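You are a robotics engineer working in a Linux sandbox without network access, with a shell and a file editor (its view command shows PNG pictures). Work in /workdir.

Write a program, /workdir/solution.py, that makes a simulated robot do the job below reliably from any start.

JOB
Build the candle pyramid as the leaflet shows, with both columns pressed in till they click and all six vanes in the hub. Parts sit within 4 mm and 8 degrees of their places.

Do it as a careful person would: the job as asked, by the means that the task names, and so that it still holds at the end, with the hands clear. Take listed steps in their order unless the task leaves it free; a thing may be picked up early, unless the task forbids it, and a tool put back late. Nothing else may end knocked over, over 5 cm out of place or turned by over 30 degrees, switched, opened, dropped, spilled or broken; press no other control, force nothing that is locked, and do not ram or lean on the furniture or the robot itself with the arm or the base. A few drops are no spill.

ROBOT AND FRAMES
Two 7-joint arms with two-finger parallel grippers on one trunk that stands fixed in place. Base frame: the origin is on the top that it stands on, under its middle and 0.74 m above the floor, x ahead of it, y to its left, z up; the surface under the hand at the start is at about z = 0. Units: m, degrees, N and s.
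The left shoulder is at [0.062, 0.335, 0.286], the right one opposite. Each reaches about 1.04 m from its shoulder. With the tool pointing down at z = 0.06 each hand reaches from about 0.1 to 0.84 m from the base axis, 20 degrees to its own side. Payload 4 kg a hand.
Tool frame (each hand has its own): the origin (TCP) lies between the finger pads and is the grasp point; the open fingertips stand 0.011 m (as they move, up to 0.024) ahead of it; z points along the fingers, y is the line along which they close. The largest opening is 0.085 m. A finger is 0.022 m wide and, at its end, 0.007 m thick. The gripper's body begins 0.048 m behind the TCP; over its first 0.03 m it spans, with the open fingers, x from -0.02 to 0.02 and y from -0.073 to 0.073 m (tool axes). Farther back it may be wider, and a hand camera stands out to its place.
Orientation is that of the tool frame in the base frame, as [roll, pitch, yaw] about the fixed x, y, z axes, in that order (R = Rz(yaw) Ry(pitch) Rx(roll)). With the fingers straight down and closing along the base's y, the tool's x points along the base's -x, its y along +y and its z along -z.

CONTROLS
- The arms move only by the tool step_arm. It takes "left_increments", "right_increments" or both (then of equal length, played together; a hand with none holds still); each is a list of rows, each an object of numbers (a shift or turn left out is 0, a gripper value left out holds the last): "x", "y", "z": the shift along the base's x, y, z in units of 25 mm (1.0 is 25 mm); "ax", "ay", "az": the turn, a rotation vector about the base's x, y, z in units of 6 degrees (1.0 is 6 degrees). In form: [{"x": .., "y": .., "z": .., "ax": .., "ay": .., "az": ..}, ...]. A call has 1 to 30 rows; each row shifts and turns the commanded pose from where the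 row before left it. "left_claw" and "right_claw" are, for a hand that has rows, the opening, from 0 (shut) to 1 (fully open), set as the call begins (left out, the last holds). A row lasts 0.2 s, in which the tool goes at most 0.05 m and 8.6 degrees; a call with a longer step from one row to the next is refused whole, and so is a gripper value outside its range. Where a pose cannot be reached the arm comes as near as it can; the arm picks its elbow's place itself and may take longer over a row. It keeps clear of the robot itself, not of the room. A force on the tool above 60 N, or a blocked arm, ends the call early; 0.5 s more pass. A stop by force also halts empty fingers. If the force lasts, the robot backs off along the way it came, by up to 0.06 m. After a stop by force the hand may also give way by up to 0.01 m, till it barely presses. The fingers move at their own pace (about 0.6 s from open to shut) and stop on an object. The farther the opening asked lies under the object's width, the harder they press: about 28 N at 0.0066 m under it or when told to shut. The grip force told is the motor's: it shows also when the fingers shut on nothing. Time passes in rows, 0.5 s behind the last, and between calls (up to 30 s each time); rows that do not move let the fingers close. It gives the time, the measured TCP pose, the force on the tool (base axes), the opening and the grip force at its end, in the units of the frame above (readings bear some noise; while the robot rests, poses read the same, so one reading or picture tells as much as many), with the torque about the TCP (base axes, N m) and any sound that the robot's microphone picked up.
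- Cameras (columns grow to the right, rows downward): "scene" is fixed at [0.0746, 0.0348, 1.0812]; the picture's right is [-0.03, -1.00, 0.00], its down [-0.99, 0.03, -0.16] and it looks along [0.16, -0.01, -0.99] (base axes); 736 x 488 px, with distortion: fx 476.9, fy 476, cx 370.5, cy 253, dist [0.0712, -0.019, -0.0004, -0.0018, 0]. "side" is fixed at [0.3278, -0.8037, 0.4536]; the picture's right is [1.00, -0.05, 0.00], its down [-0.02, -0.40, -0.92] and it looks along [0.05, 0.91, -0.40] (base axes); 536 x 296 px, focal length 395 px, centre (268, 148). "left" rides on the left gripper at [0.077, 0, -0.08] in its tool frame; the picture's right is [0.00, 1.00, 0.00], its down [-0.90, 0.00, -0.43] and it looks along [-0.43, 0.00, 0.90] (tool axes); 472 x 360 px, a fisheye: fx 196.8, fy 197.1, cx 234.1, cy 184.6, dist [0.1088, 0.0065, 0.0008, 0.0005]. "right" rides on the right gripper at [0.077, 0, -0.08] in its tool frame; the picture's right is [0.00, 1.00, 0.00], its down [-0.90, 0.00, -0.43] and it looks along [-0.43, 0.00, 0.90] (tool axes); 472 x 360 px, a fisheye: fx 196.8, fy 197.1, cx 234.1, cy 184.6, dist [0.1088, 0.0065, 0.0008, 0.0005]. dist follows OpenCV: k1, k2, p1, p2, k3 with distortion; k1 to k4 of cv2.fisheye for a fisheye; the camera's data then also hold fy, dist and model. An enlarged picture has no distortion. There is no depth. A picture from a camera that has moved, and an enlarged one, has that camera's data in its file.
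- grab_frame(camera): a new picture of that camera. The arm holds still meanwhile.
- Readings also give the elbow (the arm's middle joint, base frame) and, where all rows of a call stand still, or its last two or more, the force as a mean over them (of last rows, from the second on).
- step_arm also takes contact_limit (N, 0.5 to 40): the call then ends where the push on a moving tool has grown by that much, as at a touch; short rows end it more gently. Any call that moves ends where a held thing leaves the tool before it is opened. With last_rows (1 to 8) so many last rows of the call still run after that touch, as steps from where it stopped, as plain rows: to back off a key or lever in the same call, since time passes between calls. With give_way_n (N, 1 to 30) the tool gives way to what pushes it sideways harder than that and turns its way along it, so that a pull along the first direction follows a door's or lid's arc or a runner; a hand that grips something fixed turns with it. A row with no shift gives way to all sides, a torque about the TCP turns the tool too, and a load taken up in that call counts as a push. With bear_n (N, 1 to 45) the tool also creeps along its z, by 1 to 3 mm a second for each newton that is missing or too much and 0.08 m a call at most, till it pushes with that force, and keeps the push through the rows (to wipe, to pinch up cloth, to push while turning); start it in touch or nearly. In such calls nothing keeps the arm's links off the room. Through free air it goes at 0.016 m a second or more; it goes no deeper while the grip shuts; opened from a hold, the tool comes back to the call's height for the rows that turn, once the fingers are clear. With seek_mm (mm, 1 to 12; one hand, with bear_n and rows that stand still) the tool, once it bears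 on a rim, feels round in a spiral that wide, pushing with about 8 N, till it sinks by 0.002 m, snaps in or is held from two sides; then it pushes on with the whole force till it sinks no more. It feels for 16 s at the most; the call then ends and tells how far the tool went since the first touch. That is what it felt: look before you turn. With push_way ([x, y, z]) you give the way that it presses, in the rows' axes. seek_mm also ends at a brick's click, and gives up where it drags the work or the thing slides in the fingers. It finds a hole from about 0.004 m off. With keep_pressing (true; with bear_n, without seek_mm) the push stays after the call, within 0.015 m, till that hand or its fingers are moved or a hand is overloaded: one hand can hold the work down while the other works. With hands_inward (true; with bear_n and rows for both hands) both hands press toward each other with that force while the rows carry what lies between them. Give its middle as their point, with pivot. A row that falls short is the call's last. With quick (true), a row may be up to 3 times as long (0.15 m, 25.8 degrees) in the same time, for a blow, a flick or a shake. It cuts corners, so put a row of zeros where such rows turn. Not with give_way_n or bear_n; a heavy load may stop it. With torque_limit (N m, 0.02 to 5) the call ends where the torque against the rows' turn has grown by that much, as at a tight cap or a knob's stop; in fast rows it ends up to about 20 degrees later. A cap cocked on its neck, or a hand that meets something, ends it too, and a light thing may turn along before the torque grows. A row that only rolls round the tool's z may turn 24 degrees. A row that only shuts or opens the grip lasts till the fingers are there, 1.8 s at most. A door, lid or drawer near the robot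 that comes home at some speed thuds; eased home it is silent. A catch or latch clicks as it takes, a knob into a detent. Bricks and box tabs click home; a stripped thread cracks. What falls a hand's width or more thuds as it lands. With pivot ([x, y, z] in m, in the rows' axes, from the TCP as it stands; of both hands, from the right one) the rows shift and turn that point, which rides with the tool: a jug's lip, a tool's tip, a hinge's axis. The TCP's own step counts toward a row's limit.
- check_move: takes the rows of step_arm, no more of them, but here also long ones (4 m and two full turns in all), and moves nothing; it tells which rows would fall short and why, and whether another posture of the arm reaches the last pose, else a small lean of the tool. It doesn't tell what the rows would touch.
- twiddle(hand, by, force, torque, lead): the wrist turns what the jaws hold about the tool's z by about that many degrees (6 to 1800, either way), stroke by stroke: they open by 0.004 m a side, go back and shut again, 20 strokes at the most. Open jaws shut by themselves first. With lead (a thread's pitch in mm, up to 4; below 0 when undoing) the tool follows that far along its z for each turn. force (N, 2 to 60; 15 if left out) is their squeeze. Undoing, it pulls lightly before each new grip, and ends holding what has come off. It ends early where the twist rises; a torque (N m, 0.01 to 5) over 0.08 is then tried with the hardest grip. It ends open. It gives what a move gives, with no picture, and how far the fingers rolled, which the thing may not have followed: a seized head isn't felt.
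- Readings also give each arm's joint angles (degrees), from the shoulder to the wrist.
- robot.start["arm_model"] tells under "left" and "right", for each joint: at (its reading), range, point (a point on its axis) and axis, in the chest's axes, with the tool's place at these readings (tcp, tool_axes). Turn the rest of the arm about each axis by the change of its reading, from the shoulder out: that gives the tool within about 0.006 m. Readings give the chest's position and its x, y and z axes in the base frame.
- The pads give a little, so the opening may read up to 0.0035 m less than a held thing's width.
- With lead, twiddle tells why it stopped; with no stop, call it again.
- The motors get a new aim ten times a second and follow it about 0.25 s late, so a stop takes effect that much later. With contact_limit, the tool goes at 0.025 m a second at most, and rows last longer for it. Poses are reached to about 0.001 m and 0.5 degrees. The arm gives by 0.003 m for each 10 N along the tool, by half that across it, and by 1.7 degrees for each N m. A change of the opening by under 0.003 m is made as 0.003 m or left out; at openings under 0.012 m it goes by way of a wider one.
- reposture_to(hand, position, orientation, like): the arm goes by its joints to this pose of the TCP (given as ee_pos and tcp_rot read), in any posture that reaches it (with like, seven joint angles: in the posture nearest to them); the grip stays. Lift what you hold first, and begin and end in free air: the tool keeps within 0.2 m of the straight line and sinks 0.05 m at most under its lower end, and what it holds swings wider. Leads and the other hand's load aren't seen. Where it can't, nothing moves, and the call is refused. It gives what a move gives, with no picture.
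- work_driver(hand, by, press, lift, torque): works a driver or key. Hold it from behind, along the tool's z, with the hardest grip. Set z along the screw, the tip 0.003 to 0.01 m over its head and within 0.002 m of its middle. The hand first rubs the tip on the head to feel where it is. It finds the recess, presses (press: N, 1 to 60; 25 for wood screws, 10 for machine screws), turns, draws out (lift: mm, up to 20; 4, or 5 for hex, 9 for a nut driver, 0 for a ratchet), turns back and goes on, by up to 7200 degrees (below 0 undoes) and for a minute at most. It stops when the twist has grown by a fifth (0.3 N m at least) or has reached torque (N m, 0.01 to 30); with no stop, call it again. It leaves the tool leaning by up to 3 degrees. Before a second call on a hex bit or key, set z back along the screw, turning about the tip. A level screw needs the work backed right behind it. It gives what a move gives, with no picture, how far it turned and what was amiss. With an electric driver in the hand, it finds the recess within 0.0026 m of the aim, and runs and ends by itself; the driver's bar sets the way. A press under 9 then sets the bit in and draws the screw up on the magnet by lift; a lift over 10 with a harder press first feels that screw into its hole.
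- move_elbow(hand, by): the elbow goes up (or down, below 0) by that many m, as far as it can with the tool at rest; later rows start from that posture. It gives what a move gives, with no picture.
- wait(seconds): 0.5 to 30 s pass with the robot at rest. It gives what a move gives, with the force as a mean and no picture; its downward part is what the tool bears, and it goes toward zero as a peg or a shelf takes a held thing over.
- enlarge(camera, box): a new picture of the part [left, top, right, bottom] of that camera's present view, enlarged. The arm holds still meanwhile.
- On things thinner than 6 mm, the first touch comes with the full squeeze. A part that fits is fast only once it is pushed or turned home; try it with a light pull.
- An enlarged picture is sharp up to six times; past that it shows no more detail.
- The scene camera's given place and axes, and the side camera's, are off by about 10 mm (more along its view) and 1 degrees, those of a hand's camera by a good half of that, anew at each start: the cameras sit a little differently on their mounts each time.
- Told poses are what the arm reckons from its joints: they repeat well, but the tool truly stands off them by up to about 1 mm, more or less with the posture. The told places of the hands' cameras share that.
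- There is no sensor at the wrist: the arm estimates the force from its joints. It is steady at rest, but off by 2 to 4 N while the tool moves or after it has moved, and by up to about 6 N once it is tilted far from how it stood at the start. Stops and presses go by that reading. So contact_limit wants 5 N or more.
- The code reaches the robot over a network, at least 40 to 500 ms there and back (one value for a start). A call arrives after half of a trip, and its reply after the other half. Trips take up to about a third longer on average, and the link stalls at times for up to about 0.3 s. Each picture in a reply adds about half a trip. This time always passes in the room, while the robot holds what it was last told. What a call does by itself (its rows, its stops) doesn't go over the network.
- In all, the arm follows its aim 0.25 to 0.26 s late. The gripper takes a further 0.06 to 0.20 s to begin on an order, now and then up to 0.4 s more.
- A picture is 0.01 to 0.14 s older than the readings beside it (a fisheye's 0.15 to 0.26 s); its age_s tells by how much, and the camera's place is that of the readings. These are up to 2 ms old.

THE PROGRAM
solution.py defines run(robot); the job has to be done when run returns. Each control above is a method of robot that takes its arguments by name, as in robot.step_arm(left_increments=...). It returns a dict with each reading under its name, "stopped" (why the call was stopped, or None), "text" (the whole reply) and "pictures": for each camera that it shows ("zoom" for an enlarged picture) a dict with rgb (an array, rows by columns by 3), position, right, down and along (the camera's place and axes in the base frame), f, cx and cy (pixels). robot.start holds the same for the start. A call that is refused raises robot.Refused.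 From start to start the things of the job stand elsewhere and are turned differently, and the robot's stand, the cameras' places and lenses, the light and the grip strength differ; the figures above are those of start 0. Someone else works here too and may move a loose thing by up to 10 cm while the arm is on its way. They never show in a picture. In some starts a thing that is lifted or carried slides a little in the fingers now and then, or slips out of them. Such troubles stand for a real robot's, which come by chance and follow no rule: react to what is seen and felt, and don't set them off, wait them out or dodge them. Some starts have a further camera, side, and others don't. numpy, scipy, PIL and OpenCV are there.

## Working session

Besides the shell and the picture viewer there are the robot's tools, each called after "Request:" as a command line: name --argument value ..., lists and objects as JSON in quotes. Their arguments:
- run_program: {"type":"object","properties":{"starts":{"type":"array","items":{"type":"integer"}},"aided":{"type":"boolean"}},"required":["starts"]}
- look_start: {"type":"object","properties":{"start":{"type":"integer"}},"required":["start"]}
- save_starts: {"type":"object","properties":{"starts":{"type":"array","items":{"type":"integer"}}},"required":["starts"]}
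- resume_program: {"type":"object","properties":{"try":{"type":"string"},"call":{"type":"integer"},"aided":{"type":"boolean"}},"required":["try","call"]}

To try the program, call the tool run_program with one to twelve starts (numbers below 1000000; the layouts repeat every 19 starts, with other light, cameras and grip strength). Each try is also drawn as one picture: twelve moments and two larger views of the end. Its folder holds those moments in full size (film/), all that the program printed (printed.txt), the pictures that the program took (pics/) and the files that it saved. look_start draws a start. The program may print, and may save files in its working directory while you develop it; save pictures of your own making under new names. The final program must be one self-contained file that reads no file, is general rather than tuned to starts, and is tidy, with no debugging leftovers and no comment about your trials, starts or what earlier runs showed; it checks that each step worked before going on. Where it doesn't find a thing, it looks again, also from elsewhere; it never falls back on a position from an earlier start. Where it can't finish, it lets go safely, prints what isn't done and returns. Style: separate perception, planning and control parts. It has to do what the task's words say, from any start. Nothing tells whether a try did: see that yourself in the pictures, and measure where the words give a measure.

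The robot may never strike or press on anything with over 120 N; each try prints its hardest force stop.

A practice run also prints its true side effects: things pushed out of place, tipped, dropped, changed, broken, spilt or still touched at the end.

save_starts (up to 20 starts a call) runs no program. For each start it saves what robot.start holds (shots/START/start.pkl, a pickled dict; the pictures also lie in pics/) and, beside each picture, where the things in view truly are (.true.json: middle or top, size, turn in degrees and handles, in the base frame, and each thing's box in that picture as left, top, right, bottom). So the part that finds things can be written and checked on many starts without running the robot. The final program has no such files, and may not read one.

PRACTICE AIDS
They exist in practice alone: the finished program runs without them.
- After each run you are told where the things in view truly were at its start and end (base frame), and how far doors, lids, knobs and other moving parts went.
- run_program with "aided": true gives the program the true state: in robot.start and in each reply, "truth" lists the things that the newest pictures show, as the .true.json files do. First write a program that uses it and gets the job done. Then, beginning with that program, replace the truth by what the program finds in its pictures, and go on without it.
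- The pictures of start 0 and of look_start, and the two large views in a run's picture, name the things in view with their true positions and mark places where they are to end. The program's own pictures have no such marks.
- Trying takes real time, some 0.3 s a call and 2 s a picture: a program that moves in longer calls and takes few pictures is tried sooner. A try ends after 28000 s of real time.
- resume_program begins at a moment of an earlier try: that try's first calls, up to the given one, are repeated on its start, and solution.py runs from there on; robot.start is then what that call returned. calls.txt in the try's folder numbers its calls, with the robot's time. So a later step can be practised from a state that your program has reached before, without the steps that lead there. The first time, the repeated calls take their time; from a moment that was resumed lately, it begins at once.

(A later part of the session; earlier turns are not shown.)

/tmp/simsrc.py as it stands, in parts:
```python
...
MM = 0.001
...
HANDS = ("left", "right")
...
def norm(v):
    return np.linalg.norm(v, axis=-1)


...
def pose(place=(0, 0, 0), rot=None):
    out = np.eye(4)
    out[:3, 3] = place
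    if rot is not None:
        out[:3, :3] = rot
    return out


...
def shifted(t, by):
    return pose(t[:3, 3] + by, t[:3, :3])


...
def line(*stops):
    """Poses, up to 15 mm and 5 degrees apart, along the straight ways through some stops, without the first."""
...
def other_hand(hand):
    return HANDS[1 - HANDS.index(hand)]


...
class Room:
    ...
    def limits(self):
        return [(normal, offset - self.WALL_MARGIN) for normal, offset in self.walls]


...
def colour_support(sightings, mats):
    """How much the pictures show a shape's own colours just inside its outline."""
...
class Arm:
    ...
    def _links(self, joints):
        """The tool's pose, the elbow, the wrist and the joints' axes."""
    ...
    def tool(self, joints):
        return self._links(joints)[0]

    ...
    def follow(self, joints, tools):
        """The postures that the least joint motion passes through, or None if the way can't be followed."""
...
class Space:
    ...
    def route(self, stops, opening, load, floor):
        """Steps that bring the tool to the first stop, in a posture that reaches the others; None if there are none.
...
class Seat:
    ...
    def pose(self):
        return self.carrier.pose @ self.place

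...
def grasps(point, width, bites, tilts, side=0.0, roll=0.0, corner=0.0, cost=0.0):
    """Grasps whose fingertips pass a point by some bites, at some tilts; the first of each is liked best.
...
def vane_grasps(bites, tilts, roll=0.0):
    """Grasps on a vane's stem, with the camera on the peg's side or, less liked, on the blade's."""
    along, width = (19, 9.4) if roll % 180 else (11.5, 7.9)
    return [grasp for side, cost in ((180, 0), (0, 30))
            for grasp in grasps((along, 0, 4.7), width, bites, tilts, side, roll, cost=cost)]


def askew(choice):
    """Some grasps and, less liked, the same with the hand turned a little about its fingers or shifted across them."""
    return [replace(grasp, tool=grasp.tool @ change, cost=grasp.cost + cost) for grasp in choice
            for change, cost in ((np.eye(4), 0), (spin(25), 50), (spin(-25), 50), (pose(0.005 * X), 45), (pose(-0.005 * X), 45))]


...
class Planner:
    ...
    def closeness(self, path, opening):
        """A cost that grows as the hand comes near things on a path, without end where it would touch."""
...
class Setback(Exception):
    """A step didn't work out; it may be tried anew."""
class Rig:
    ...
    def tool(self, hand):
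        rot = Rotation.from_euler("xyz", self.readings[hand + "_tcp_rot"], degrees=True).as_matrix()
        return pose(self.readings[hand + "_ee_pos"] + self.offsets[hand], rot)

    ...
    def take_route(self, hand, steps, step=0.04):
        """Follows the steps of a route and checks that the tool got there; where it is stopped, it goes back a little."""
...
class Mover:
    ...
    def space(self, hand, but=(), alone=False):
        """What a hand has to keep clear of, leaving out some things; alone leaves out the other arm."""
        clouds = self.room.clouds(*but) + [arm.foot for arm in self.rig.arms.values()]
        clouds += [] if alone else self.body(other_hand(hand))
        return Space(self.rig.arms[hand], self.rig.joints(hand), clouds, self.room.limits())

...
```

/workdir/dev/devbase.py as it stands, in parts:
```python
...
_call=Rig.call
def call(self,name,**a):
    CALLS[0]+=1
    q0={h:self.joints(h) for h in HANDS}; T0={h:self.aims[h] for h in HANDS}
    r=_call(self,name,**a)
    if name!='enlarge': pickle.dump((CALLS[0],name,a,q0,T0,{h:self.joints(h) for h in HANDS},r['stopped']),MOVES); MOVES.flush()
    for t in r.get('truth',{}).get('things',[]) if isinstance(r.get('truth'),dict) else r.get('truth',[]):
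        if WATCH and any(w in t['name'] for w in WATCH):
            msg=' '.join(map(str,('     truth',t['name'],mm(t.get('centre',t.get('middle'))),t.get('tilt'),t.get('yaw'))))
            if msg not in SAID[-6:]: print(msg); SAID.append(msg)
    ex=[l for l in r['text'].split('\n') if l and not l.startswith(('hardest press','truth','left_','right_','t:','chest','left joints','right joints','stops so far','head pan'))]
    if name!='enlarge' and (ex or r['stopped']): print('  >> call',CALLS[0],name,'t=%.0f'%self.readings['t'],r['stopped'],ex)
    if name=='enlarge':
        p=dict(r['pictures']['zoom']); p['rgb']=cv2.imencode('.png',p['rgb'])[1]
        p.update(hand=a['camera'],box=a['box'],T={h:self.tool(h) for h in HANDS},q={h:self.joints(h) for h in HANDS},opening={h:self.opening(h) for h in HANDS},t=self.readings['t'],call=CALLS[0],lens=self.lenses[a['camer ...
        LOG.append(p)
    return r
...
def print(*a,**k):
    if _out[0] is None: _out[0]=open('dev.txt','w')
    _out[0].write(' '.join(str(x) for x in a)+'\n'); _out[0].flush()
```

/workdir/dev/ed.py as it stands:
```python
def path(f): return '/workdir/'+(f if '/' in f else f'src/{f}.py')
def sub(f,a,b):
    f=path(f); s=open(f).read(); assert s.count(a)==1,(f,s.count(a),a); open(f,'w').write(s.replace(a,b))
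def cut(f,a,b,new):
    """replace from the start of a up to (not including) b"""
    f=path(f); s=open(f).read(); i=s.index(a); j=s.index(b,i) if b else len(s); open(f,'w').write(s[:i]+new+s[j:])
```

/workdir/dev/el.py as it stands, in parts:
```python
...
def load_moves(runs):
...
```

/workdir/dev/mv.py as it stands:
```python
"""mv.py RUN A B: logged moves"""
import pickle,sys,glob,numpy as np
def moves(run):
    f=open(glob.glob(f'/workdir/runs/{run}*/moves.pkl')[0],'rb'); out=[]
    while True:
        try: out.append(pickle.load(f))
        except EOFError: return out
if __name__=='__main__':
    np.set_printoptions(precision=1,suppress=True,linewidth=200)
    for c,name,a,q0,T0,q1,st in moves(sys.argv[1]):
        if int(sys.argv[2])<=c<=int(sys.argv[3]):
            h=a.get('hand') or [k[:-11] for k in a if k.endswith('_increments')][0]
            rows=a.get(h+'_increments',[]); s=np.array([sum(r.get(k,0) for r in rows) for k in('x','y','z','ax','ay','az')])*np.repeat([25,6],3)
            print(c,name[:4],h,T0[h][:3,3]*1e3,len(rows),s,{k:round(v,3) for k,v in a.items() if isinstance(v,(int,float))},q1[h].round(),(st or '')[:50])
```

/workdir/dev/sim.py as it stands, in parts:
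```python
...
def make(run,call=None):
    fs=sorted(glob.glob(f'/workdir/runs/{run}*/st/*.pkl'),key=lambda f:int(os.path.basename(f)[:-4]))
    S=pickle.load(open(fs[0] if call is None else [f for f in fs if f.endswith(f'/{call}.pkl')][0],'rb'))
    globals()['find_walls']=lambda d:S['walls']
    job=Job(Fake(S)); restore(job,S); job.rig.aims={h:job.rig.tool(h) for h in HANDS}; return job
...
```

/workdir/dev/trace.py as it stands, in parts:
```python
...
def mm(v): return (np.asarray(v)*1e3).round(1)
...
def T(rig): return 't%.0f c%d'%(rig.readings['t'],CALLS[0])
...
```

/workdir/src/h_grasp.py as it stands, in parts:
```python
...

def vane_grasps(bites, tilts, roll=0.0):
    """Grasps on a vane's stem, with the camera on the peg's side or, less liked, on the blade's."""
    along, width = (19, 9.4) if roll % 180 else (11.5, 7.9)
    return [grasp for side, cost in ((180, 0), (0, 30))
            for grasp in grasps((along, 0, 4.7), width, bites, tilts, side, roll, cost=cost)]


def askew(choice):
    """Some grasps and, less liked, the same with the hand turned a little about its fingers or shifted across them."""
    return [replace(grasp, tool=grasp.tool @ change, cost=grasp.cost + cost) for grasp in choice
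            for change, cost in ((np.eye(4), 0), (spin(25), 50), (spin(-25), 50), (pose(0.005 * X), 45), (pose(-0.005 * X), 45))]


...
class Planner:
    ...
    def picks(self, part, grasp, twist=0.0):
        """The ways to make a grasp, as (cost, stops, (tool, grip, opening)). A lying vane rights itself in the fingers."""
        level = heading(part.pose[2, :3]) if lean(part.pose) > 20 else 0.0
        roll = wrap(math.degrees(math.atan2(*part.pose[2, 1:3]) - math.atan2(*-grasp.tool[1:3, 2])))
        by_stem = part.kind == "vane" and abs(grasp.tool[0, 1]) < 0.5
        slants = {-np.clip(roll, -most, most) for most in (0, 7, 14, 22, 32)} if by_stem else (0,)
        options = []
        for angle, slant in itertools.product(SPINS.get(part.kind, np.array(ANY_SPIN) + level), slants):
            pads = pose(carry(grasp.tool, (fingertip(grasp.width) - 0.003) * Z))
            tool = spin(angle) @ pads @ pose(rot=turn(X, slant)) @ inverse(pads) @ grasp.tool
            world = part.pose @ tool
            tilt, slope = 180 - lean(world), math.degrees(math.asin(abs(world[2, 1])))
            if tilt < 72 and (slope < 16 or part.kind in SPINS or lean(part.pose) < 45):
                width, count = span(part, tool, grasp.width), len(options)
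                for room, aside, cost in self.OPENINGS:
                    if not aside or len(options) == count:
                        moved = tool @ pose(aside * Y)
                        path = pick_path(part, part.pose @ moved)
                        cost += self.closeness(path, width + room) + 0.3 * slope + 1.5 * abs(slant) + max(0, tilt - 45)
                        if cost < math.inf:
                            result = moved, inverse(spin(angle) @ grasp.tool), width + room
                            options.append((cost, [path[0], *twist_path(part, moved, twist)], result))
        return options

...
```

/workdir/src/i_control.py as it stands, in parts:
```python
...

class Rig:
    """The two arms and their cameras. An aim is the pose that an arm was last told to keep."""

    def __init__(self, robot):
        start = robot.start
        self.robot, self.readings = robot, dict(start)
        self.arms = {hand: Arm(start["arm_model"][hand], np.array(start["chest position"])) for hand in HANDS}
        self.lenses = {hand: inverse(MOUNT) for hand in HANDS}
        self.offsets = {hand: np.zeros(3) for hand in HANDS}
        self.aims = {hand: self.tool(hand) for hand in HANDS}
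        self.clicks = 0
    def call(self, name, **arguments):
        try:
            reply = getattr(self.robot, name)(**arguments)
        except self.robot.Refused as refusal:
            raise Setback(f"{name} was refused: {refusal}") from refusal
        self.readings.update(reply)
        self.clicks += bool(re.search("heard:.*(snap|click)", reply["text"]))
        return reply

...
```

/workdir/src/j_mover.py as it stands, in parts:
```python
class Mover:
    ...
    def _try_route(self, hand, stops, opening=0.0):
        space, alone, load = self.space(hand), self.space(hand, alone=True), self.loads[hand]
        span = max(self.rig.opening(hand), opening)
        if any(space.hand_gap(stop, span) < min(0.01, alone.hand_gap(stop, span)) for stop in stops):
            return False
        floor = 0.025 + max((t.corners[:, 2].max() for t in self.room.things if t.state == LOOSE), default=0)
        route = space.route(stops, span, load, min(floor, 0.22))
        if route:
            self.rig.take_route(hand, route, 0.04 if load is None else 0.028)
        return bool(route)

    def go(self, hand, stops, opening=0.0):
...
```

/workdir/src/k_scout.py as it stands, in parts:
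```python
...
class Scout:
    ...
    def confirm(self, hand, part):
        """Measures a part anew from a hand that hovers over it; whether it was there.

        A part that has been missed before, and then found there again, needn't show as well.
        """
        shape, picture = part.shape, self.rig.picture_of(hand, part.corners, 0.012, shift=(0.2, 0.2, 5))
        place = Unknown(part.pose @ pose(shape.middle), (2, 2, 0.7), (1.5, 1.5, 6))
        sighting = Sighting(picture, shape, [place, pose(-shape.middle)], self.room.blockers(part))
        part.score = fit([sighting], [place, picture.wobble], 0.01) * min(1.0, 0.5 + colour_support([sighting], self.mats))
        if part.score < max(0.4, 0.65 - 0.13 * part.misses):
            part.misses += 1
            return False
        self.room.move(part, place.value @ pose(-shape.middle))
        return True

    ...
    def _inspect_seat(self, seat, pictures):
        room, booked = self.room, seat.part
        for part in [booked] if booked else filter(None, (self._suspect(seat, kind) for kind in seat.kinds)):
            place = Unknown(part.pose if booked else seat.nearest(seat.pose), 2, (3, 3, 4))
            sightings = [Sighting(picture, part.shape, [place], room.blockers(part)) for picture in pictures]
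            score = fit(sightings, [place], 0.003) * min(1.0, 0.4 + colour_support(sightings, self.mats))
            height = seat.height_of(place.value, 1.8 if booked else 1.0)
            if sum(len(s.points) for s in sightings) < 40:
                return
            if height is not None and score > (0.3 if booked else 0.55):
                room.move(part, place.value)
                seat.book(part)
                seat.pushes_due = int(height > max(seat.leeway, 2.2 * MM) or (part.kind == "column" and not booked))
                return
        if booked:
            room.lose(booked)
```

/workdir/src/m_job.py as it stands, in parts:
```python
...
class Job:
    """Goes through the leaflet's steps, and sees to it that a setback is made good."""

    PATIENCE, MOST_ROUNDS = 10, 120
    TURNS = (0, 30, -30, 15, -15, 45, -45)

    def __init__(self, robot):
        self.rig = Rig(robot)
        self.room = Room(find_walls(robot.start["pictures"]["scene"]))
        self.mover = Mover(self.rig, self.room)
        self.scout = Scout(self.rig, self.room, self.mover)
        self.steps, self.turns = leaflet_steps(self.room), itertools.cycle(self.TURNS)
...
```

View /workdir/view/a.png

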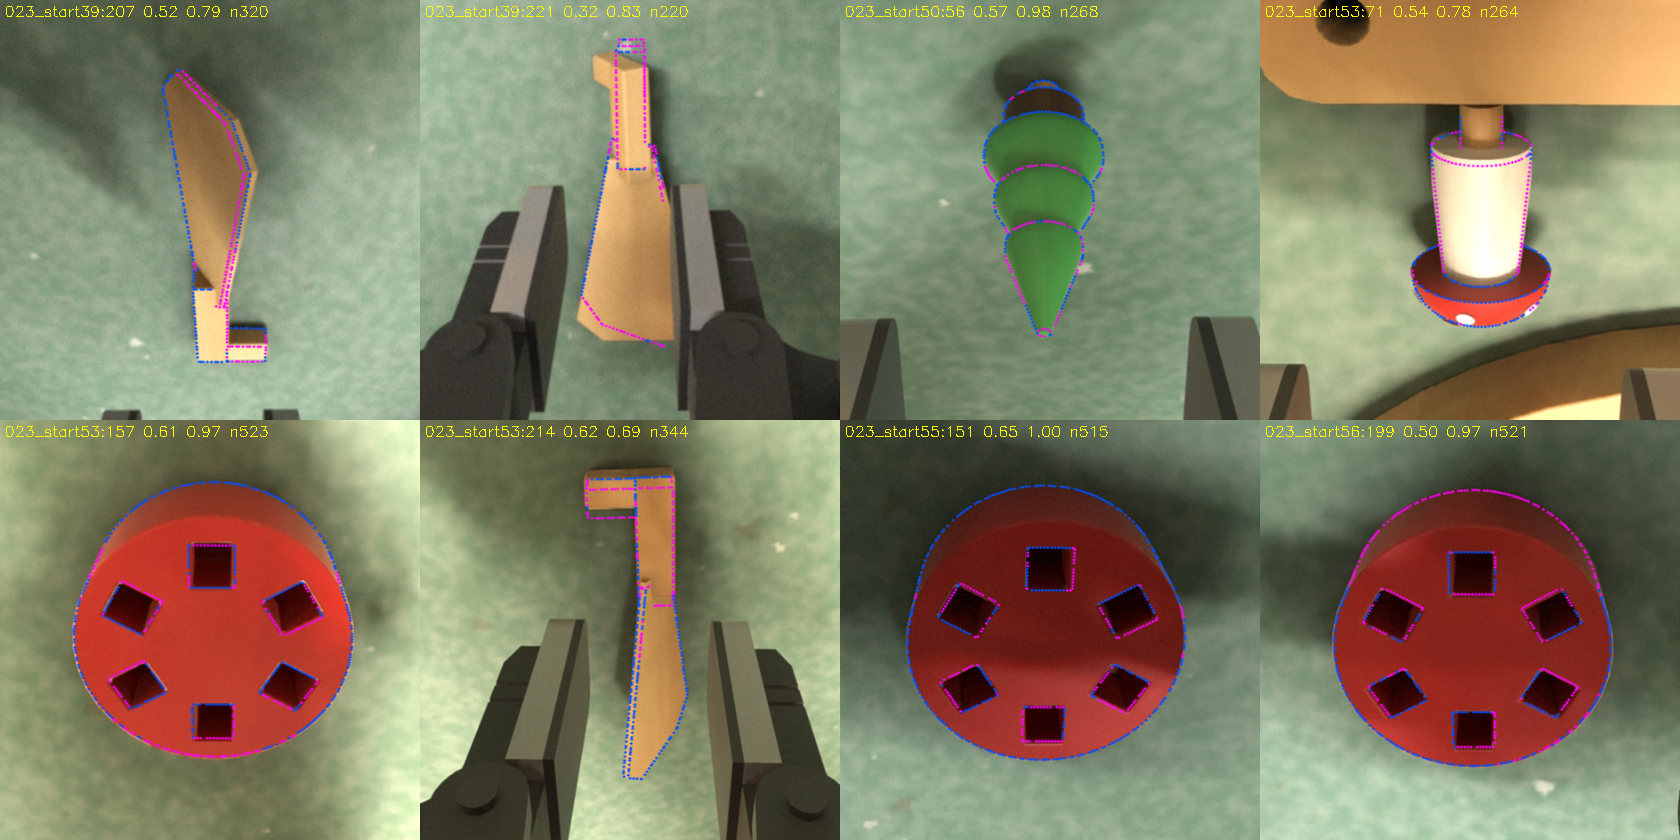

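```bash
cd /workdir/dev && cat > /tmp/e.py <<'EOF'
from ed import *
sub('k_scout','''min(1.0, 0.4 + colour_support(sightings, self.mats))''','''min(1.0, 0.6 + colour_support(sightings, self.mats))''')
sub('k_scout','''score > (0.3 if booked else 0.55)''','''score > (0.32 if booked else 0.5)''')
sub('k_scout','''        if part.score < max(0.4, 0.65 - 0.13 * part.misses):''','''        if part.score < max(0.4, (0.48 if part.kind in ("hub", "tree", "toadstool") else 0.65) - 0.13 * part.misses):''')
sub('m_job','PATIENCE, MOST_ROUNDS = 10, 120','PATIENCE, MOST_ROUNDS = 20, 200')
EOF
PYTHONPATH=. python3 /tmp/e.py; sed -n '/PLAN t95[0-9] c544/,$p' ../runs/023_start39/dev.txt | sed -n '20,135p' | cut -c1-200
```

```text
 confirm 0.82 [ 0.4 -0.7 -0. ] 1.1 pic 154
 picked t1037 c590 opening 7.9
 meas r sup 0.70 0.76 0.84 part [ 0.1  0.2  0.7  0.8 -1.8 -0.7] guide [-0.4 -0.8 -0.8  0.2 -0.2 -0.4] off [ 0.2 -1.3 82.7] 1.7 pic 155
 watch True t1050 c595 side 58 (own 38) elev 15 dist 0.24 cpu 0.7
 meas rl sup 0.50 0.70 0.73 part [-0.2 -0.1 -0.1  0.  -0.5  0. ] guide [-0.3  0.1  0.2  0.1  0.3 -0.1] off [-0.1 -0.3 23.6] 1.2 pic 156
 meas rl sup 0.61 0.68 0.70 part [0.9 0.1 0.4 0.1 0.2 0.1] guide [ 0.1 -0.   0.  -0.   0.2 -0. ] off [-0.9 -0.8 15.2] 0.2 pic 158
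  press t1057 c603 asked -5.5 got [ 0.1  0.2 -5. ] Fmax [1.8 1.8 2.3] F [1.8 1.8 2.3] 
 entered t1057 c603 off [ 0.2 -0.   9.3]
  press t1059 c604 asked -4.5 got [-0.2  0.2 -4.8] Fmax [1.5 1.6 2.5] F [1.5 1.6 2.5] 
  press t1061 c605 asked -3.7 got [ 0.2  0.  -3.6] Fmax [0.9 1.3 0.9] F [0.9 1.3 0.9] 
  press t1064 c607 asked -4.1 got [-0.3  0.3 -1.4] Fmax [ 0.3 -0.3  5.7] F [0.9 0.9 2.1] 
 inserted t1064 c607 clicked False off [-0.1  0.5 -0.5] F [0.9 0.9 2.1]
 meas rl sup 0.36 0.75 0.77 part [-0.5  0.  -1.   0.5  1.5  0.4] guide [ 1.2 -0.2 -1.  -0.1  2.4 -0.2] off [ 1.4  1.4 -0.5] 1.4 pic 160
 LOSE vane loose [215.   22.4 201.5]
Setback: the vane wasn't seen in its seat.
 park right True t1072 c612
 park left True t1086 c619
INSPECT t1099 c624 pics 162 .. 165 cpu 105
    column [ 0.  -0.  -0.1  0.  -0.  -0. ] 0.80 
    column [-0.2 -0.  -0.2  0.  -0.  -0. ] 0.89 
    turntable [-0.3  0.1 -0.1  0.2  0.1  0. ] 0.84 
    tree [-0.6  0.3  0.   0.3  0.2  0. ] 0.79 
    tree [ 0.4 -0.2 -0.1 -0.6  0.2 -0. ] 0.55 
    toadstool [ 0.9  0.1  0.6  0.1 -0.7 -0. ] 0.89 
    candle [-0.4  0.1  0.3  0.4  0.9  0. ] 0.88 
    candle [ 0.3  0.6  0.3  0.5 -0.4 -0. ] 0.94 
    candle [ 0.1 -0.7  0.4 -0.6  0.1  0. ] 0.93 
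    candle [-0.3 -0.3  0.2 -0.8  0.  -0. ] 0.94 
    bar [-0.6 -0.2 -0.7  0.2 -0.   0. ] 0.87 
    knob [-0.2  0.5 -0.4 -0.8  0.2  0. ] 0.91 
    knob [ 0.2  0.1 -0.7 -1.2 -1.1  0. ] 0.99 
    hub [ 0.2  0.   0.9 -0.  -2.1 -0. ] 0.85 
    vane [0.3 0.  0.8 0.2 3.  0.4] 0.90 

PLAN t1099 c624 vane [460.6 232.3   6.8] lean 31 left Seat cost 6/140 tilt 11 side -125 cpu 106
 confirm 0.72 [-0.5  0.9  0. ] 0.4 pic 166
 picked t1124 c634 opening 7.9
 meas l sup 0.66 0.78 0.84 part [ 1.6  0.6 -2.3  1.8 -3.  -0.8] guide [ 0.1  0.5 -0.6  0.3  0.2  0.6] off [-1.  -1.3 80.5] 4.0 pic 167
 watch True t1132 c638 side -75 (own -141) elev 32 dist 0.31 cpu 0.3
 meas lr sup 0.75 0.67 0.69 part [-0.3  0.1 -0.4  0.6 -2.3  0.6] guide [ 0.   0.1  0.  -0.1 -0.1  0.2] off [-0.8 -1.  24. ] 2.3 pic 168
 meas lr sup 0.74 0.72 0.73 part [-0.1  0.   0.1 -0.  -0.  -0.1] guide [-0.1  0.1 -0.1  0.  -0.   0.1] off [ 0.2 -0.5 15.7] 0.6 pic 170
  press t1139 c646 asked -5.5 got [ 0.  -0.3 -5.7] Fmax [ 0.4 -0.1  0.1] F [ 0.4 -0.1  0.1] 
 entered t1139 c646 off [-0.7 -0.5  8.7]
  press t1141 c647 asked -3.8 got [ 0.4 -0.1 -3.5] Fmax [2.1 0.4 1.4] F [2.1 0.4 1.4] 
  press t1143 c648 asked -4.3 got [ 0.   0.2 -4.2] Fmax [ 0.6 -0.7  2.1] F [ 0.6 -0.7  2.1] 
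  press t1146 c650 asked -4.1 got [-0.1 -0.1 -1.4] Fmax [1.2 1.1 7.7] F [ 0.8 -0.5  3. ] 
 inserted t1146 c650 clicked False off [-0.4 -0.5 -0.4] F [ 0.8 -0.5  3. ]
 meas lr sup 0.67 0.68 0.69 part [1.7 0.6 1.  0.4 5.7 0.3] guide [ 1.2  0.3 -0.6 -0.2  2.4  0.2] off [-0.2  0.   1.1] 3.4 pic 172

PLAN t1149 c654 vane [280.1 332.6  22.6] lean 5 right Seat cost 18/202 tilt 5 side -90 cpu 109
 park left True t1155 c655
 confirm 0.81 [-0.9 -0.4 -0.1] 1.2 pic 174
 picked t1170 c663 opening 7.9
 meas r sup 0.76 0.71 0.72 part [ 0.4  0.2 -0.2  1.6  1.   0.2] guide [-0.7  0.2  0.1  0.3 -0.5  0.3] off [ 0.6  1.4 82.4] 2.0 pic 175
 watch True t1190 c671 side 58 (own -82) elev 14 dist 0.24 cpu 0.7
 meas rl sup 0.65 0.77 0.77 part [ 0.8  0.1 -1.4 -0.  -2.1 -1.4] guide [ 0.  -0.1  0.1 -0.5  0.5  0. ] off [ 0.   0.3 23. ] 3.1 pic 176
 meas rl sup 0.66 0.75 0.74 part [ 0.1 -0.1  0.   0.1  0.2  0.3] guide [ 0.1  0.  -0.2 -0.1  0.   0.1] off [-0.4  0.  15.1] 0.4 pic 178
  press t1197 c679 asked -5.2 got [ 0.8  0.1 -5.5] Fmax [1.9 0.4 2.1] F [1.9 0.4 2.1] 
 entered t1197 c679 off [ 0.4 -0.2  8.5]
  press t1199 c680 asked -3.7 got [ 0.2  0.1 -3.2] Fmax [ 1.6 -0.2  2.5] F [ 1.6 -0.2  2.5] 
  press t1200 c681 asked -4.5 got [-0.3  0.1 -4. ] Fmax [2.  0.7 1.3] F [2.  0.7 1.3] 
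  press t1204 c683 asked -4.8 got [-0.3 -0.1 -2. ] Fmax [ 0.4 -0.1  7.2] F [-0.5  0.5  2.6] 
 inserted t1204 c683 clicked False off [-0.  -0.1 -0.7] F [-0.5  0.5  2.6]
 meas rl sup 0.69 0.76 0.77 part [0.7 0.2 1.2 0.2 5.4 0.8] guide [ 0.7  0.4 -0.4 -0.2  2.2  1.1] off [ 0.2 -0.   0.8] 3.1 pic 180

PLAN t1207 c687 vane [413.6 401.2   7. ] lean 37 left Seat cost 10/143 tilt 17 side -148 cpu 115
 confirm 0.79 [-0.1  0.9  0. ] 1.6 pic 182
 picked t1228 c698 opening 7.9
 park right True t1233 c699
 meas l sup 0.66 0.69 0.73 part [-0.2  0.4  1.   0.2  2.  -0.7] guide [ 0.3 -0.2 -0.1  0.6  0.3 -1.4] off [ 0.5  3.2 83.3] 1.6 pic 183
 watch True t1246 c704 side -41 (own 99) elev 27 dist 0.28 cpu 0.5
 meas lr sup 0.68 0.74 0.74 part [-0.2  0.1 -0.3 -0.2 -1.5  0.1] guide [-0.1 -0.   0.1 -0.5 -0.4  0.1] off [-0.3  0.4 23.9] 1.0 pic 184
 meas lr sup 0.72 0.77 0.78 part [ 0.6 -0.1  0.3 -0.6 -0.8  1.1] guide [-0.1  0.2  0.1 -0.1 -0.1  0.1] off [-0.2 -0.5 15.5] 1.1 pic 186
  press t1254 c713 asked -5.1 got [ 0.3 -0.4 -4.3] Fmax [0.7 0.8 2.2] F [1.  0.7 2.3] 
 entered t1254 c713 off [0.4 0.3 9.6]
  press t1256 c714 asked -4.0 got [-0.3  0.7 -3.9] Fmax [ 1.6 -0.7  0.9] F [ 1.6 -0.7  0.9] 
  press t1258 c715 asked -4.1 got [ 0.3 -0.4 -3.6] Fmax [ 0.9 -0.4  1.2] F [ 0.9 -0.4  1.2] 
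  press t1260 c717 asked -2.6 got [-0.4 -0.1 -2. ] Fmax [ 2.8 -1.   1.9] F [ 2.6 -1.1  2. ] 
  press t1263 c719 asked -3.1 got [ 0.4 -0.4 -0.5] Fmax [ 3.5 -2.   5.8] F [ 3.2 -1.7  2. ] 
 inserted t1263 c719 clicked False off [ 0.4  0.1 -0.4] F [ 3.2 -1.7  2. ]
 meas lr sup 0.45 0.75 0.75 part [-1.3  0.3  0.4  2.5  3.6 -0.9] guide [ 1.7 -0.  -0.8 -0.3  2.  -1.3] off [0.2 3.2 0.7] 3.2 pic 188
 LOSE vane loose [272.    0.5 203.8]
Setback: the vane wasn't seen in its seat.
 park right True t1272 c724
 park left True t1307 c736
INSPECT t1310 c738 pics 190 .. 193 cpu 127
    column [ 0.1 -0.2 -0.2  0.1  0.2  0. ] 0.87 
    column [ 0.  -0.2 -0.1 -0.   0.  -0. ] 0.86 
    turntable [-0.2  0.1 -0.2 -0.1  0.1 -0. ] 0.81 
    tree [-0.1 -0.4  0.1 -0.1  0.2 -0. ] 0.74 
    tree [-0.2  0.1  0.2  0.1 -0.   0. ] 0.52 
    toadstool [-0.1 -0.2  0.6 -0.5 -0.4 -0. ] 0.89 
    candle [-0.5  0.6  0.6  0.5  1.1  0. ] 0.91 
    candle [ 0.4 -0.5  0.6 -0.6  0.  -0. ] 0.92 
    candle [ 0.1 -0.6  0.4 -0.7  0.1  0. ] 0.94 
    candle [-0.3 -0.1  0.8 -0.7  1.   0. ] 0.92 
    bar [-0.2 -0.5 -0.6  0.1 -0.1  0.1] 0.91 
    knob [-0.2  0.1 -0.6 -0.8  0.4  0. ] 0.98 
    knob [ 0.3  0.1 -0.6 -1.2 -0.8  0. ] 0.96 
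    hub [-0.  -0.4  1.1  0.3 -0.1 -0. ] 0.82 
    vane [-0.   0.4  0.7 -0.4  2.9 -0.2] 0.86 
    vane [ 0.1 -0.   0.6 -0.2  3.  -0.1] 0.82 
    vane [-0.  -0.3  0.9  0.4  2.7 -0.2] 0.86 
    vane [-0.2 -0.1  0.8  0.   2.3  0.2] 0.90 

PLAN t1310 c738 vane [263.3 434.7   6.6] lean 31 left Seat cost 18/134 tilt 26 side 160 cpu 128
 confirm 0.72 [ 0.3 -0.1 -0. ] 0.5 pic 194
 picked t1332 c746 opening 7.9
 meas l sup 0.65 0.74 0.83 part [ 0.6  0.6 -0.5  1.  -1.6 -1.2] guide [ 1.2  0.2 -1.3  1.3  1.3 -0.1] off [-0.6 -1.2 83.5] 3.2 pic 195
 watch True t1349 c752 side -141 (own -22) elev 27 dist 0.34 cpu 0.6
 meas lr sup 0.70 0.75 0.78 part [ 0.2  0.1 -0.1 -0.  -0.  -0.2] guide [ 0.   0.4 -0.  -0.2 -0.6  0.2] off [-0.4  0.8 23.9] 0.8 pic 196
 meas lr sup 0.72 0.78 0.80 part [-0.1 -0.1 -0.  -0.2 -0.   0.4] guide [ 0.  -0.1 -0.1 -0.2 -0.2  0.1] off [-0.2  0.5 15.7] 0.5 pic 198
  press t1356 c760 asked -5.5 got [ 0.  -0.1 -5.5] Fmax [ 1.4 -0.6  0.8] F [ 1.4 -0.6  0.8] 
 entered t1356 c760 off [0.  0.1 8.8]
  press t1358 c761 asked -4.0 got [-0.2  0.4 -4.1] Fmax [ 1.2 -0.4  1.1] F [ 1.2 -0.4  1.1] 
  press t1359 c762 asked -3.9 got [-0.1  0.  -3.9] Fmax [ 1.5 -1.   1.6] F [ 1.5 -1.   1.6] 
```

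```bash
cd /workdir/dev && cat > /tmp/e.py <<'EOF'
from ed import *
cut('h_grasp','def vane_grasps(','def askew(','''def vane_grasps(bites, tilts, roll=0.0):
    """Grasps on a vane's stem, with the camera on the peg's side or, less liked, on the blade's.

    Fingers that lean over the blade shy away toward the peg, so that they don't close on the blade.
    """
    along, width, shy = (19, 9.4, 0) if roll % 180 else (11.5, 7.9, 16)
    return [replace(grasp, tool=shifted(grasp.tool, shy * MM * min(0.0, grasp.tool[0, 2] + 0.17) * X))
            for side, cost in ((180, 0), (0, 30))
            for grasp in grasps((along, 0, 4.7), width, bites, tilts, side, roll, cost=cost)]


''')
sub('h_grasp','''                        cost += self.closeness(path, width + room) + 0.3 * slope + 1.5 * abs(slant) + max(0, tilt - 45)
''','''                        cost += self.closeness(path, width + room) + 0.3 * slope + max(0, tilt - 45)
                        cost += 1.5 * abs(slant) + 4 * max(0, abs(slant) - 22)
''')
sub('i_control','''

class Rig:''','''

class Refusal(Setback):
    """The robot wouldn't carry out a call."""


class Rig:''')
sub('i_control','raise Setback(f"{name} was refused','raise Refusal(f"{name} was refused')
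sub('j_mover','''        route = space.route(stops, span, load, min(floor, 0.22))
        if route:
            self.rig.take_route(hand, route, 0.04 if load is None else 0.028)
        return bool(route)
''','''        with contextlib.suppress(Refusal):
            if route := space.route(stops, span, load, min(floor, 0.22)):
                self.rig.take_route(hand, route, 0.04 if load is None else 0.028)
                return True
        return False
''')
sub('dev/devbase.py','''    r=_call(self,name,**a)
''','''    try: r=_call(self,name,**a)
    except Setback as e:
        print('  >> REFUSED call',CALLS[0],name,{k:np.round(v,3).tolist() if isinstance(v,list) and name!='step_arm' else '' for k,v in a.items()},a.get('hand'),{h:q0[h].round().tolist() for h in HANDS},str(e)[:200]); raise
''')
EOF
PYTHONPATH=. python3 /tmp/e.py; cat el.py
```

```text
from sim import *
from mv import moves
def load_moves(runs):
    D=[]
    for run in runs:
        job=make(run); prevT={}
        for c,name,a,q0,T0,q1,st in moves(run):
            if name!='step_arm' or st: continue
            h=[k[:-11] for k in a if k.endswith('_increments')][0]; arm=job.rig.arms[h]; T=arm.tool(q0[h]); Ts=[]
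            for r in a[h+'_increments']:
                T=pose(T[:3,3]+.025*np.array([r.get(k,0) for k in 'xyz']),Rotation.from_rotvec([6*r.get(k,0) for k in('ax','ay','az')],degrees=True).as_matrix()@T[:3,:3]); Ts.append(T)
            if norm(arm.tool(q1[h])[:3,3]-T[:3,3])<.01: D.append((run,c,h,arm,q0[h],Ts,q1[h]))
    return D
if __name__=='__main__':
    D=load_moves(['023_start%d'%k for k in (39,50,53,54,55,56)]); pickle.dump([(r,c,h,q0,Ts,q1) for r,c,h,a,q0,Ts,q1 in D],open('/tmp/mv.pkl','wb'))
    R=[]
    for run,c,h,arm,q0,Ts,q1 in D:
        L=norm(Ts[-1][:3,3]-arm.tool(q0)[:3,3])
        p=arm.follow(q0,line(arm.tool(q0),*Ts))
        if p is None: print('none',run,c); continue
        e=norm(arm._links(p[-1])[1]-arm._links(q1)[1]); R.append((e,L,run,c,h,len(Ts),q0,p[-1],q1))
    E=np.array([r[:2] for r in R])
    for lo,hi in ((0,.005),(.005,.05),(.05,.15),(.15,.3),(.3,.5),(.5,2)):
        m=(E[:,1]>=lo)&(E[:,1]<hi); print(lo,hi,m.sum(),mm(np.percentile(E[m,0],[50,90,99,100])))
    for r in sorted(R,key=lambda r:-r[0])[:14]: print(mm(r[:2]),*r[2:6],r[6].round(),r[7].round(),r[8].round())
    print(arm.limits.T)
```

```bash
cd /workdir/dev && cat > el2.py <<'EOF'
from el import *
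runs=[os.path.basename(os.path.dirname(f)) for f in glob.glob('/workdir/runs/02[3-9]*/moves.pkl')+glob.glob('/workdir/runs/019*/moves.pkl')]
D=load_moves(runs); R=[]
for run,c,h,arm,q0,Ts,q1 in D:
    L=norm(Ts[-1][:3,3]-arm.tool(q0)[:3,3])
    if L<.1: continue
    p=arm.follow(q0,line(arm.tool(q0),*Ts))
    if p is None: continue
    e=norm(arm._links(p[-1])[1]-arm._links(q1)[1]); R.append((e,L,np.abs(p[:,1]).min(),np.ptp(p[:,0]),np.ptp(p[:,1]),float(p[:,1].min()*p[:,1].max()<0),run,c,h,q0,p[-1],q1))
E=np.array([r[:6] for r in R]); print(len(E))
for lo,hi in ((0,3),(3,6),(6,12),(12,20),(20,90)):
  for a,b in ((.1,.3),(.3,2)):
    m=(E[:,2]>=lo)&(E[:,2]<hi)&(E[:,1]>=a)&(E[:,1]<b)
    if m.any(): print('minJ2',lo,hi,'len',a,m.sum(),mm(np.percentile(E[m,0],[50,90,100])))
for r in sorted(R,key=lambda r:-r[0])[:12]: print(mm(r[:2]),np.round(r[2:6]),*r[6:9],r[9][:4].round(),r[10][:4].round(),r[11][:4].round())
EOF
python3 el2.py
```

```text
682
minJ2 0 3 len 0.1 160 [ 4.2  8.3 44.3]
minJ2 0 3 len 0.3 55 [ 6.   9.9 13.5]
minJ2 3 6 len 0.1 57 [ 5.1  9.1 13.1]
minJ2 3 6 len 0.3 33 [ 5.7  8.7 24.8]
minJ2 6 12 len 0.1 68 [ 3.7 11.  48.7]
minJ2 6 12 len 0.3 61 [ 4.6  8.4 13.3]
minJ2 12 20 len 0.1 67 [ 4.6  7.6 55.6]
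minJ2 12 20 len 0.3 66 [ 4.2  8.4 19.9]
minJ2 20 90 len 0.1 82 [ 2.7  6.5 13.7]
minJ2 20 90 len 0.3 33 [3.7 5.2 7.9]
[ 55.6 247.6] [20. 70. 28.  0.] 023_start54 240 left [ 26.  43. -15.  96.] [94. 48. -1. 96.] [104.  49.  15.  96.]
[ 48.7 218.1] [ 6. 46. 26.  0.] 023_start55 165 left [  1.   6. -27. 115.] [ 47.  33. -16. 117.] [ 59.  32.  -0. 117.]
[ 47.4 191.5] [11. 33. 22.  0.] 023_start53 271 left [23. 12. 25. 92.] [-11.  33.  23. 124.] [-22.  32.   6. 124.]
[ 44.3 265.2] [ 0. 22. 96.  1.] 023_start39 752 right [17. 20. -3. 86.] [ -5. -77. -24. 130.] [-11. -79. -19. 130.]
[ 30.2 268.1] [15. 56. 26.  0.] 023_start53 618 left [-32.  40. -29.  94.] [ 21.  32. -20. 129.] [ 29.  30. -11. 129.]
[ 26.6 178.6] [7. 4. 4. 0.] 023_start53 765 left [-25.  10. -42. 115.] [-23.  11. -67. 101.] [-24.  15. -72. 100.]
[ 26.5 106.8] [ 2. 24. 23.  0.] 023_start54 747 right [ -6.  -2. -20.  97.] [-29. -24. -38. 108.] [-36. -26. -40. 107.]
[ 25.5 249.4] [10. 28. 17.  0.] 023_start54 153 right [ 43.  12. -11. 107.] [ 17.  27.  -9. 129.] [ 10.  28. -18. 129.]
[ 24.8 454.4] [ 5. 90. 32.  0.] 023_start53 531 left [-22.  28.  -7. 121.] [ 68.  37. -14. 121.] [ 63.  39. -21. 121.]
[ 23.2 162.9] [ 1. 59. 35.  0.] 023_start54 789 right [-25.  -2. -35.  97.] [ 34. -36. -11. 121.] [ 39. -35. -11. 121.]
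[ 19.9 484.2] [ 13. 101.  26.   0.] 023_start53 539 left [ 67.  41. -17. 116.] [-30.  15. -40. 112.] [-35.  17. -46. 111.]
[ 19.4 272. ] [ 0. 25. 41.  1.] 023_start50 512 left [ 81.  32.  47. 138.] [105. -11.  68. 109.] [ 98.  -8.  65. 110.]
```

```bash
cd /workdir/dev && cat > /tmp/t.py <<'EOF'
from el import *
job=make('023_start56')
for c,name,a,q0,T0,q1,st in moves('023_start56'):
    if c in (291,292,293,294):
        print(c,name,st,{h:q0[h].round() for h in HANDS},{h:q1[h].round() for h in HANDS})
    if c==293:
        h=[k[:-11] for k in a if k.endswith('_increments')][0]; arm=job.rig.arms[h]; T=arm.tool(q0[h]); q=q0[h]; o=other_hand(h)
        print('other tool',mm(job.rig.arms[o].tool(q0[o])[:3,3]),'end real',mm(arm.tool(q1[h])[:3,3]),'walls',job.room.walls)
        for r in a[h+'_increments']:
            N=pose(T[:3,3]+.025*np.array([r.get(k,0) for k in 'xyz']),Rotation.from_rotvec([6*r.get(k,0) for k in('ax','ay','az')],degrees=True).as_matrix()@T[:3,:3]); q=arm.follow(q,line(T,N))[-1]; T=N
            _,e,w,_=arm._links(q); print(mm(T[:3,3]),q.round(),mm(e),mm(w))
        print(arm.limits.T)
EOF
PYTHONPATH=. python3 /tmp/t.py
```

```text
Traceback (most recent call last):
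  File "/tmp/t.py", line 1, in <module>
    from el import *
  File "/workdir/dev/el.py", line 1, in <module>
    from sim import *
  File "/workdir/dev/sim.py", line 5, in <module>
    open('/tmp/simsrc.py','w').write(src); exec(compile(src,'/tmp/simsrc.py','exec'))
                                           ~~~~^^^^^^^^^^^^^^^^^^^^^^^^^^^^^^^^^^^^^^
  File "/tmp/simsrc.py", line 15, in <module>
    import cv2
ModuleNotFoundError: No module named 'cv2'
```

```bash
cd /workdir/dev && PYTHONPATH=.:$PYTHONPATH python3 /tmp/t.py
```

```text
291 step_arm None {'left': array([ 68.,  46.,  -6., 107.,  46.,  -1., -26.]), 'right': array([  8.,  27.,  53.,  70., -21.,  93., 151.])} {'left': array([ 68.,  46.,  -6., 107.,  46.,  -1., -26.]), 'right': array([  8.,  27.,  53.,  70., -21.,  93., 151.])}
292 step_arm None {'left': array([ 68.,  46.,  -6., 107.,  46.,  -1., -26.]), 'right': array([  8.,  27.,  53.,  70., -21.,  93., 151.])} {'left': array([ 64.,  41., -12., 108.,  46.,   4., -25.]), 'right': array([  9.,  27.,  53.,  70., -21.,  93., 151.])}
293 step_arm stopped in row 18 (left hand): the arm was blocked (upper arm on something outside); the commanded pose is now the measured one {'left': array([ 64.,  41., -12., 108.,  46.,   4., -25.]), 'right': array([  9.,  27.,  53.,  70., -21.,  93., 151.])} {'left': array([ -65.,   24., -115.,  111.,   20.,   76.,   37.]), 'right': array([  8.,  27.,  53.,  70., -21.,  93., 151.])}
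other tool [ 487.1 -503.6  364.6] end real [315.9 203.9 309.3] walls [(array([1., 0., 0.]), np.float64(0.7364814229311698)), (array([0., 1., 0.]), np.float64(0.5446295752212578))]
[ 218.5 -231.7   78. ] [ 61.  40. -15. 108.  46.   7. -24.] [189.   92.8 608.6] [195.4 -85.5 349.8]
[ 219.3 -232.3  101.8] [ 57.  38. -21. 107.  44.  12. -22.] [199.4 112.  617.7] [196.2 -86.1 373.6]
[ 219.6 -232.6  113.7] [ 56.  37. -24. 106.  43.  14. -21.] [203.5 120.9 621.7] [196.6 -86.4 385.5]
[ 222.2 -218.7  120.1] [ 53.  36. -26. 108.  43.  15. -19.] [207.9 134.  627.6] [199.8 -76.  393.8]
[ 227.3 -190.8  132.8] [ 47.  33. -31. 110.  40.  18. -16.] [215.2 160.7 638.4] [206.1 -55.2 410.1]
[ 233.7 -156.   148.7] [ 40.  30. -37. 113.  37.  22. -11.] [220.6 194.9 650.5] [213.9 -29.3 430.3]
[ 240.  -121.2  164.6] [ 32.  27. -44. 115.  33.  26.  -5.] [221.  229.3 661.3] [221.8  -3.6 450.2]
[246.4 -86.4 180.5] [ 23.  24. -50. 117.  28.  30.   2.] [215.4 263.1 671.1] [229.7  22.1 469.8]
[252.8 -51.6 196.4] [ 14.  20. -57. 118.  22.  34.   9.] [203.1 294.9 680. ] [237.6  47.6 489.1]
[259.2 -16.8 212.3] [  3.  17. -63. 118.  16.  38.  17.] [183.1 323.  688.1] [245.5  73.  508.1]
[265.6  18.  228.2] [ -9.  13. -69. 119.  10.  43.  27.] [154.5 344.3 695.6] [253.4  98.3 526.8]
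[272.   52.8 244. ] [-23.   8. -76. 118.   2.  48.  38.] [115.2 353.2 702.3] [261.3 123.5 545.2]
[278.4  87.6 259.9] [-42.  -3. -80. 118. -13.  55.  60.] [ 44.6 316.  706.1] [269.1 148.7 563.3]
[284.7 122.4 275.8] [-40.  -9. -67. 116. -18.  63.  72.] [ 10.5 288.5 701.6] [277.1 173.7 581. ]
[291.1 157.2 291.7] [-40. -11. -59. 115. -18.  68.  79.] [ -1.9 278.6 698.8] [285.  198.7 598.4]
[297.5 192.1 307.6] [-40. -12. -53. 113. -16.  73.  84.] [ -6.4 273.5 697.5] [292.9 223.7 615.5]
[303.9 226.9 323.5] [-41. -12. -48. 110. -13.  77.  89.] [ -5.9 271.6 697.3] [300.8 248.6 632.3]
[310.3 261.7 339.4] [-43. -12. -45. 107. -10.  81.  93.] [ -1.8 272.6 698.1] [308.6 273.5 648.7]
[315.4 289.5 352.1] [-44. -11. -42. 105.  -8.  83.  96.] [  3.4 275.1 699.2] [314.9 293.4 661.6]
[317.9 303.4 358.5] [-45. -10. -41. 104.  -7.  84.  97.] [  6.5 277.  699.8] [318.1 303.4 668. ]
[317.9 303.4 358.5] [-45. -10. -41. 104.  -7.  84.  97.] [  6.5 277.  699.8] [318.1 303.4 668. ]
[[-175. -126. -175.    2. -175. -117. -175.]
 [ 175.  126.  175.  145.  175.  117.  175.]]
294 step_arm None {'left': array([ -65.,   24., -115.,  111.,   20.,   76.,   37.]), 'right': array([  8.,  27.,  53.,  70., -21.,  93., 151.])} {'left': array([ -48.,   18., -100.,  115.,   14.,   60.,   34.]), 'right': array([  8.,  27.,  53.,  70., -21.,  93., 151.])}
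```

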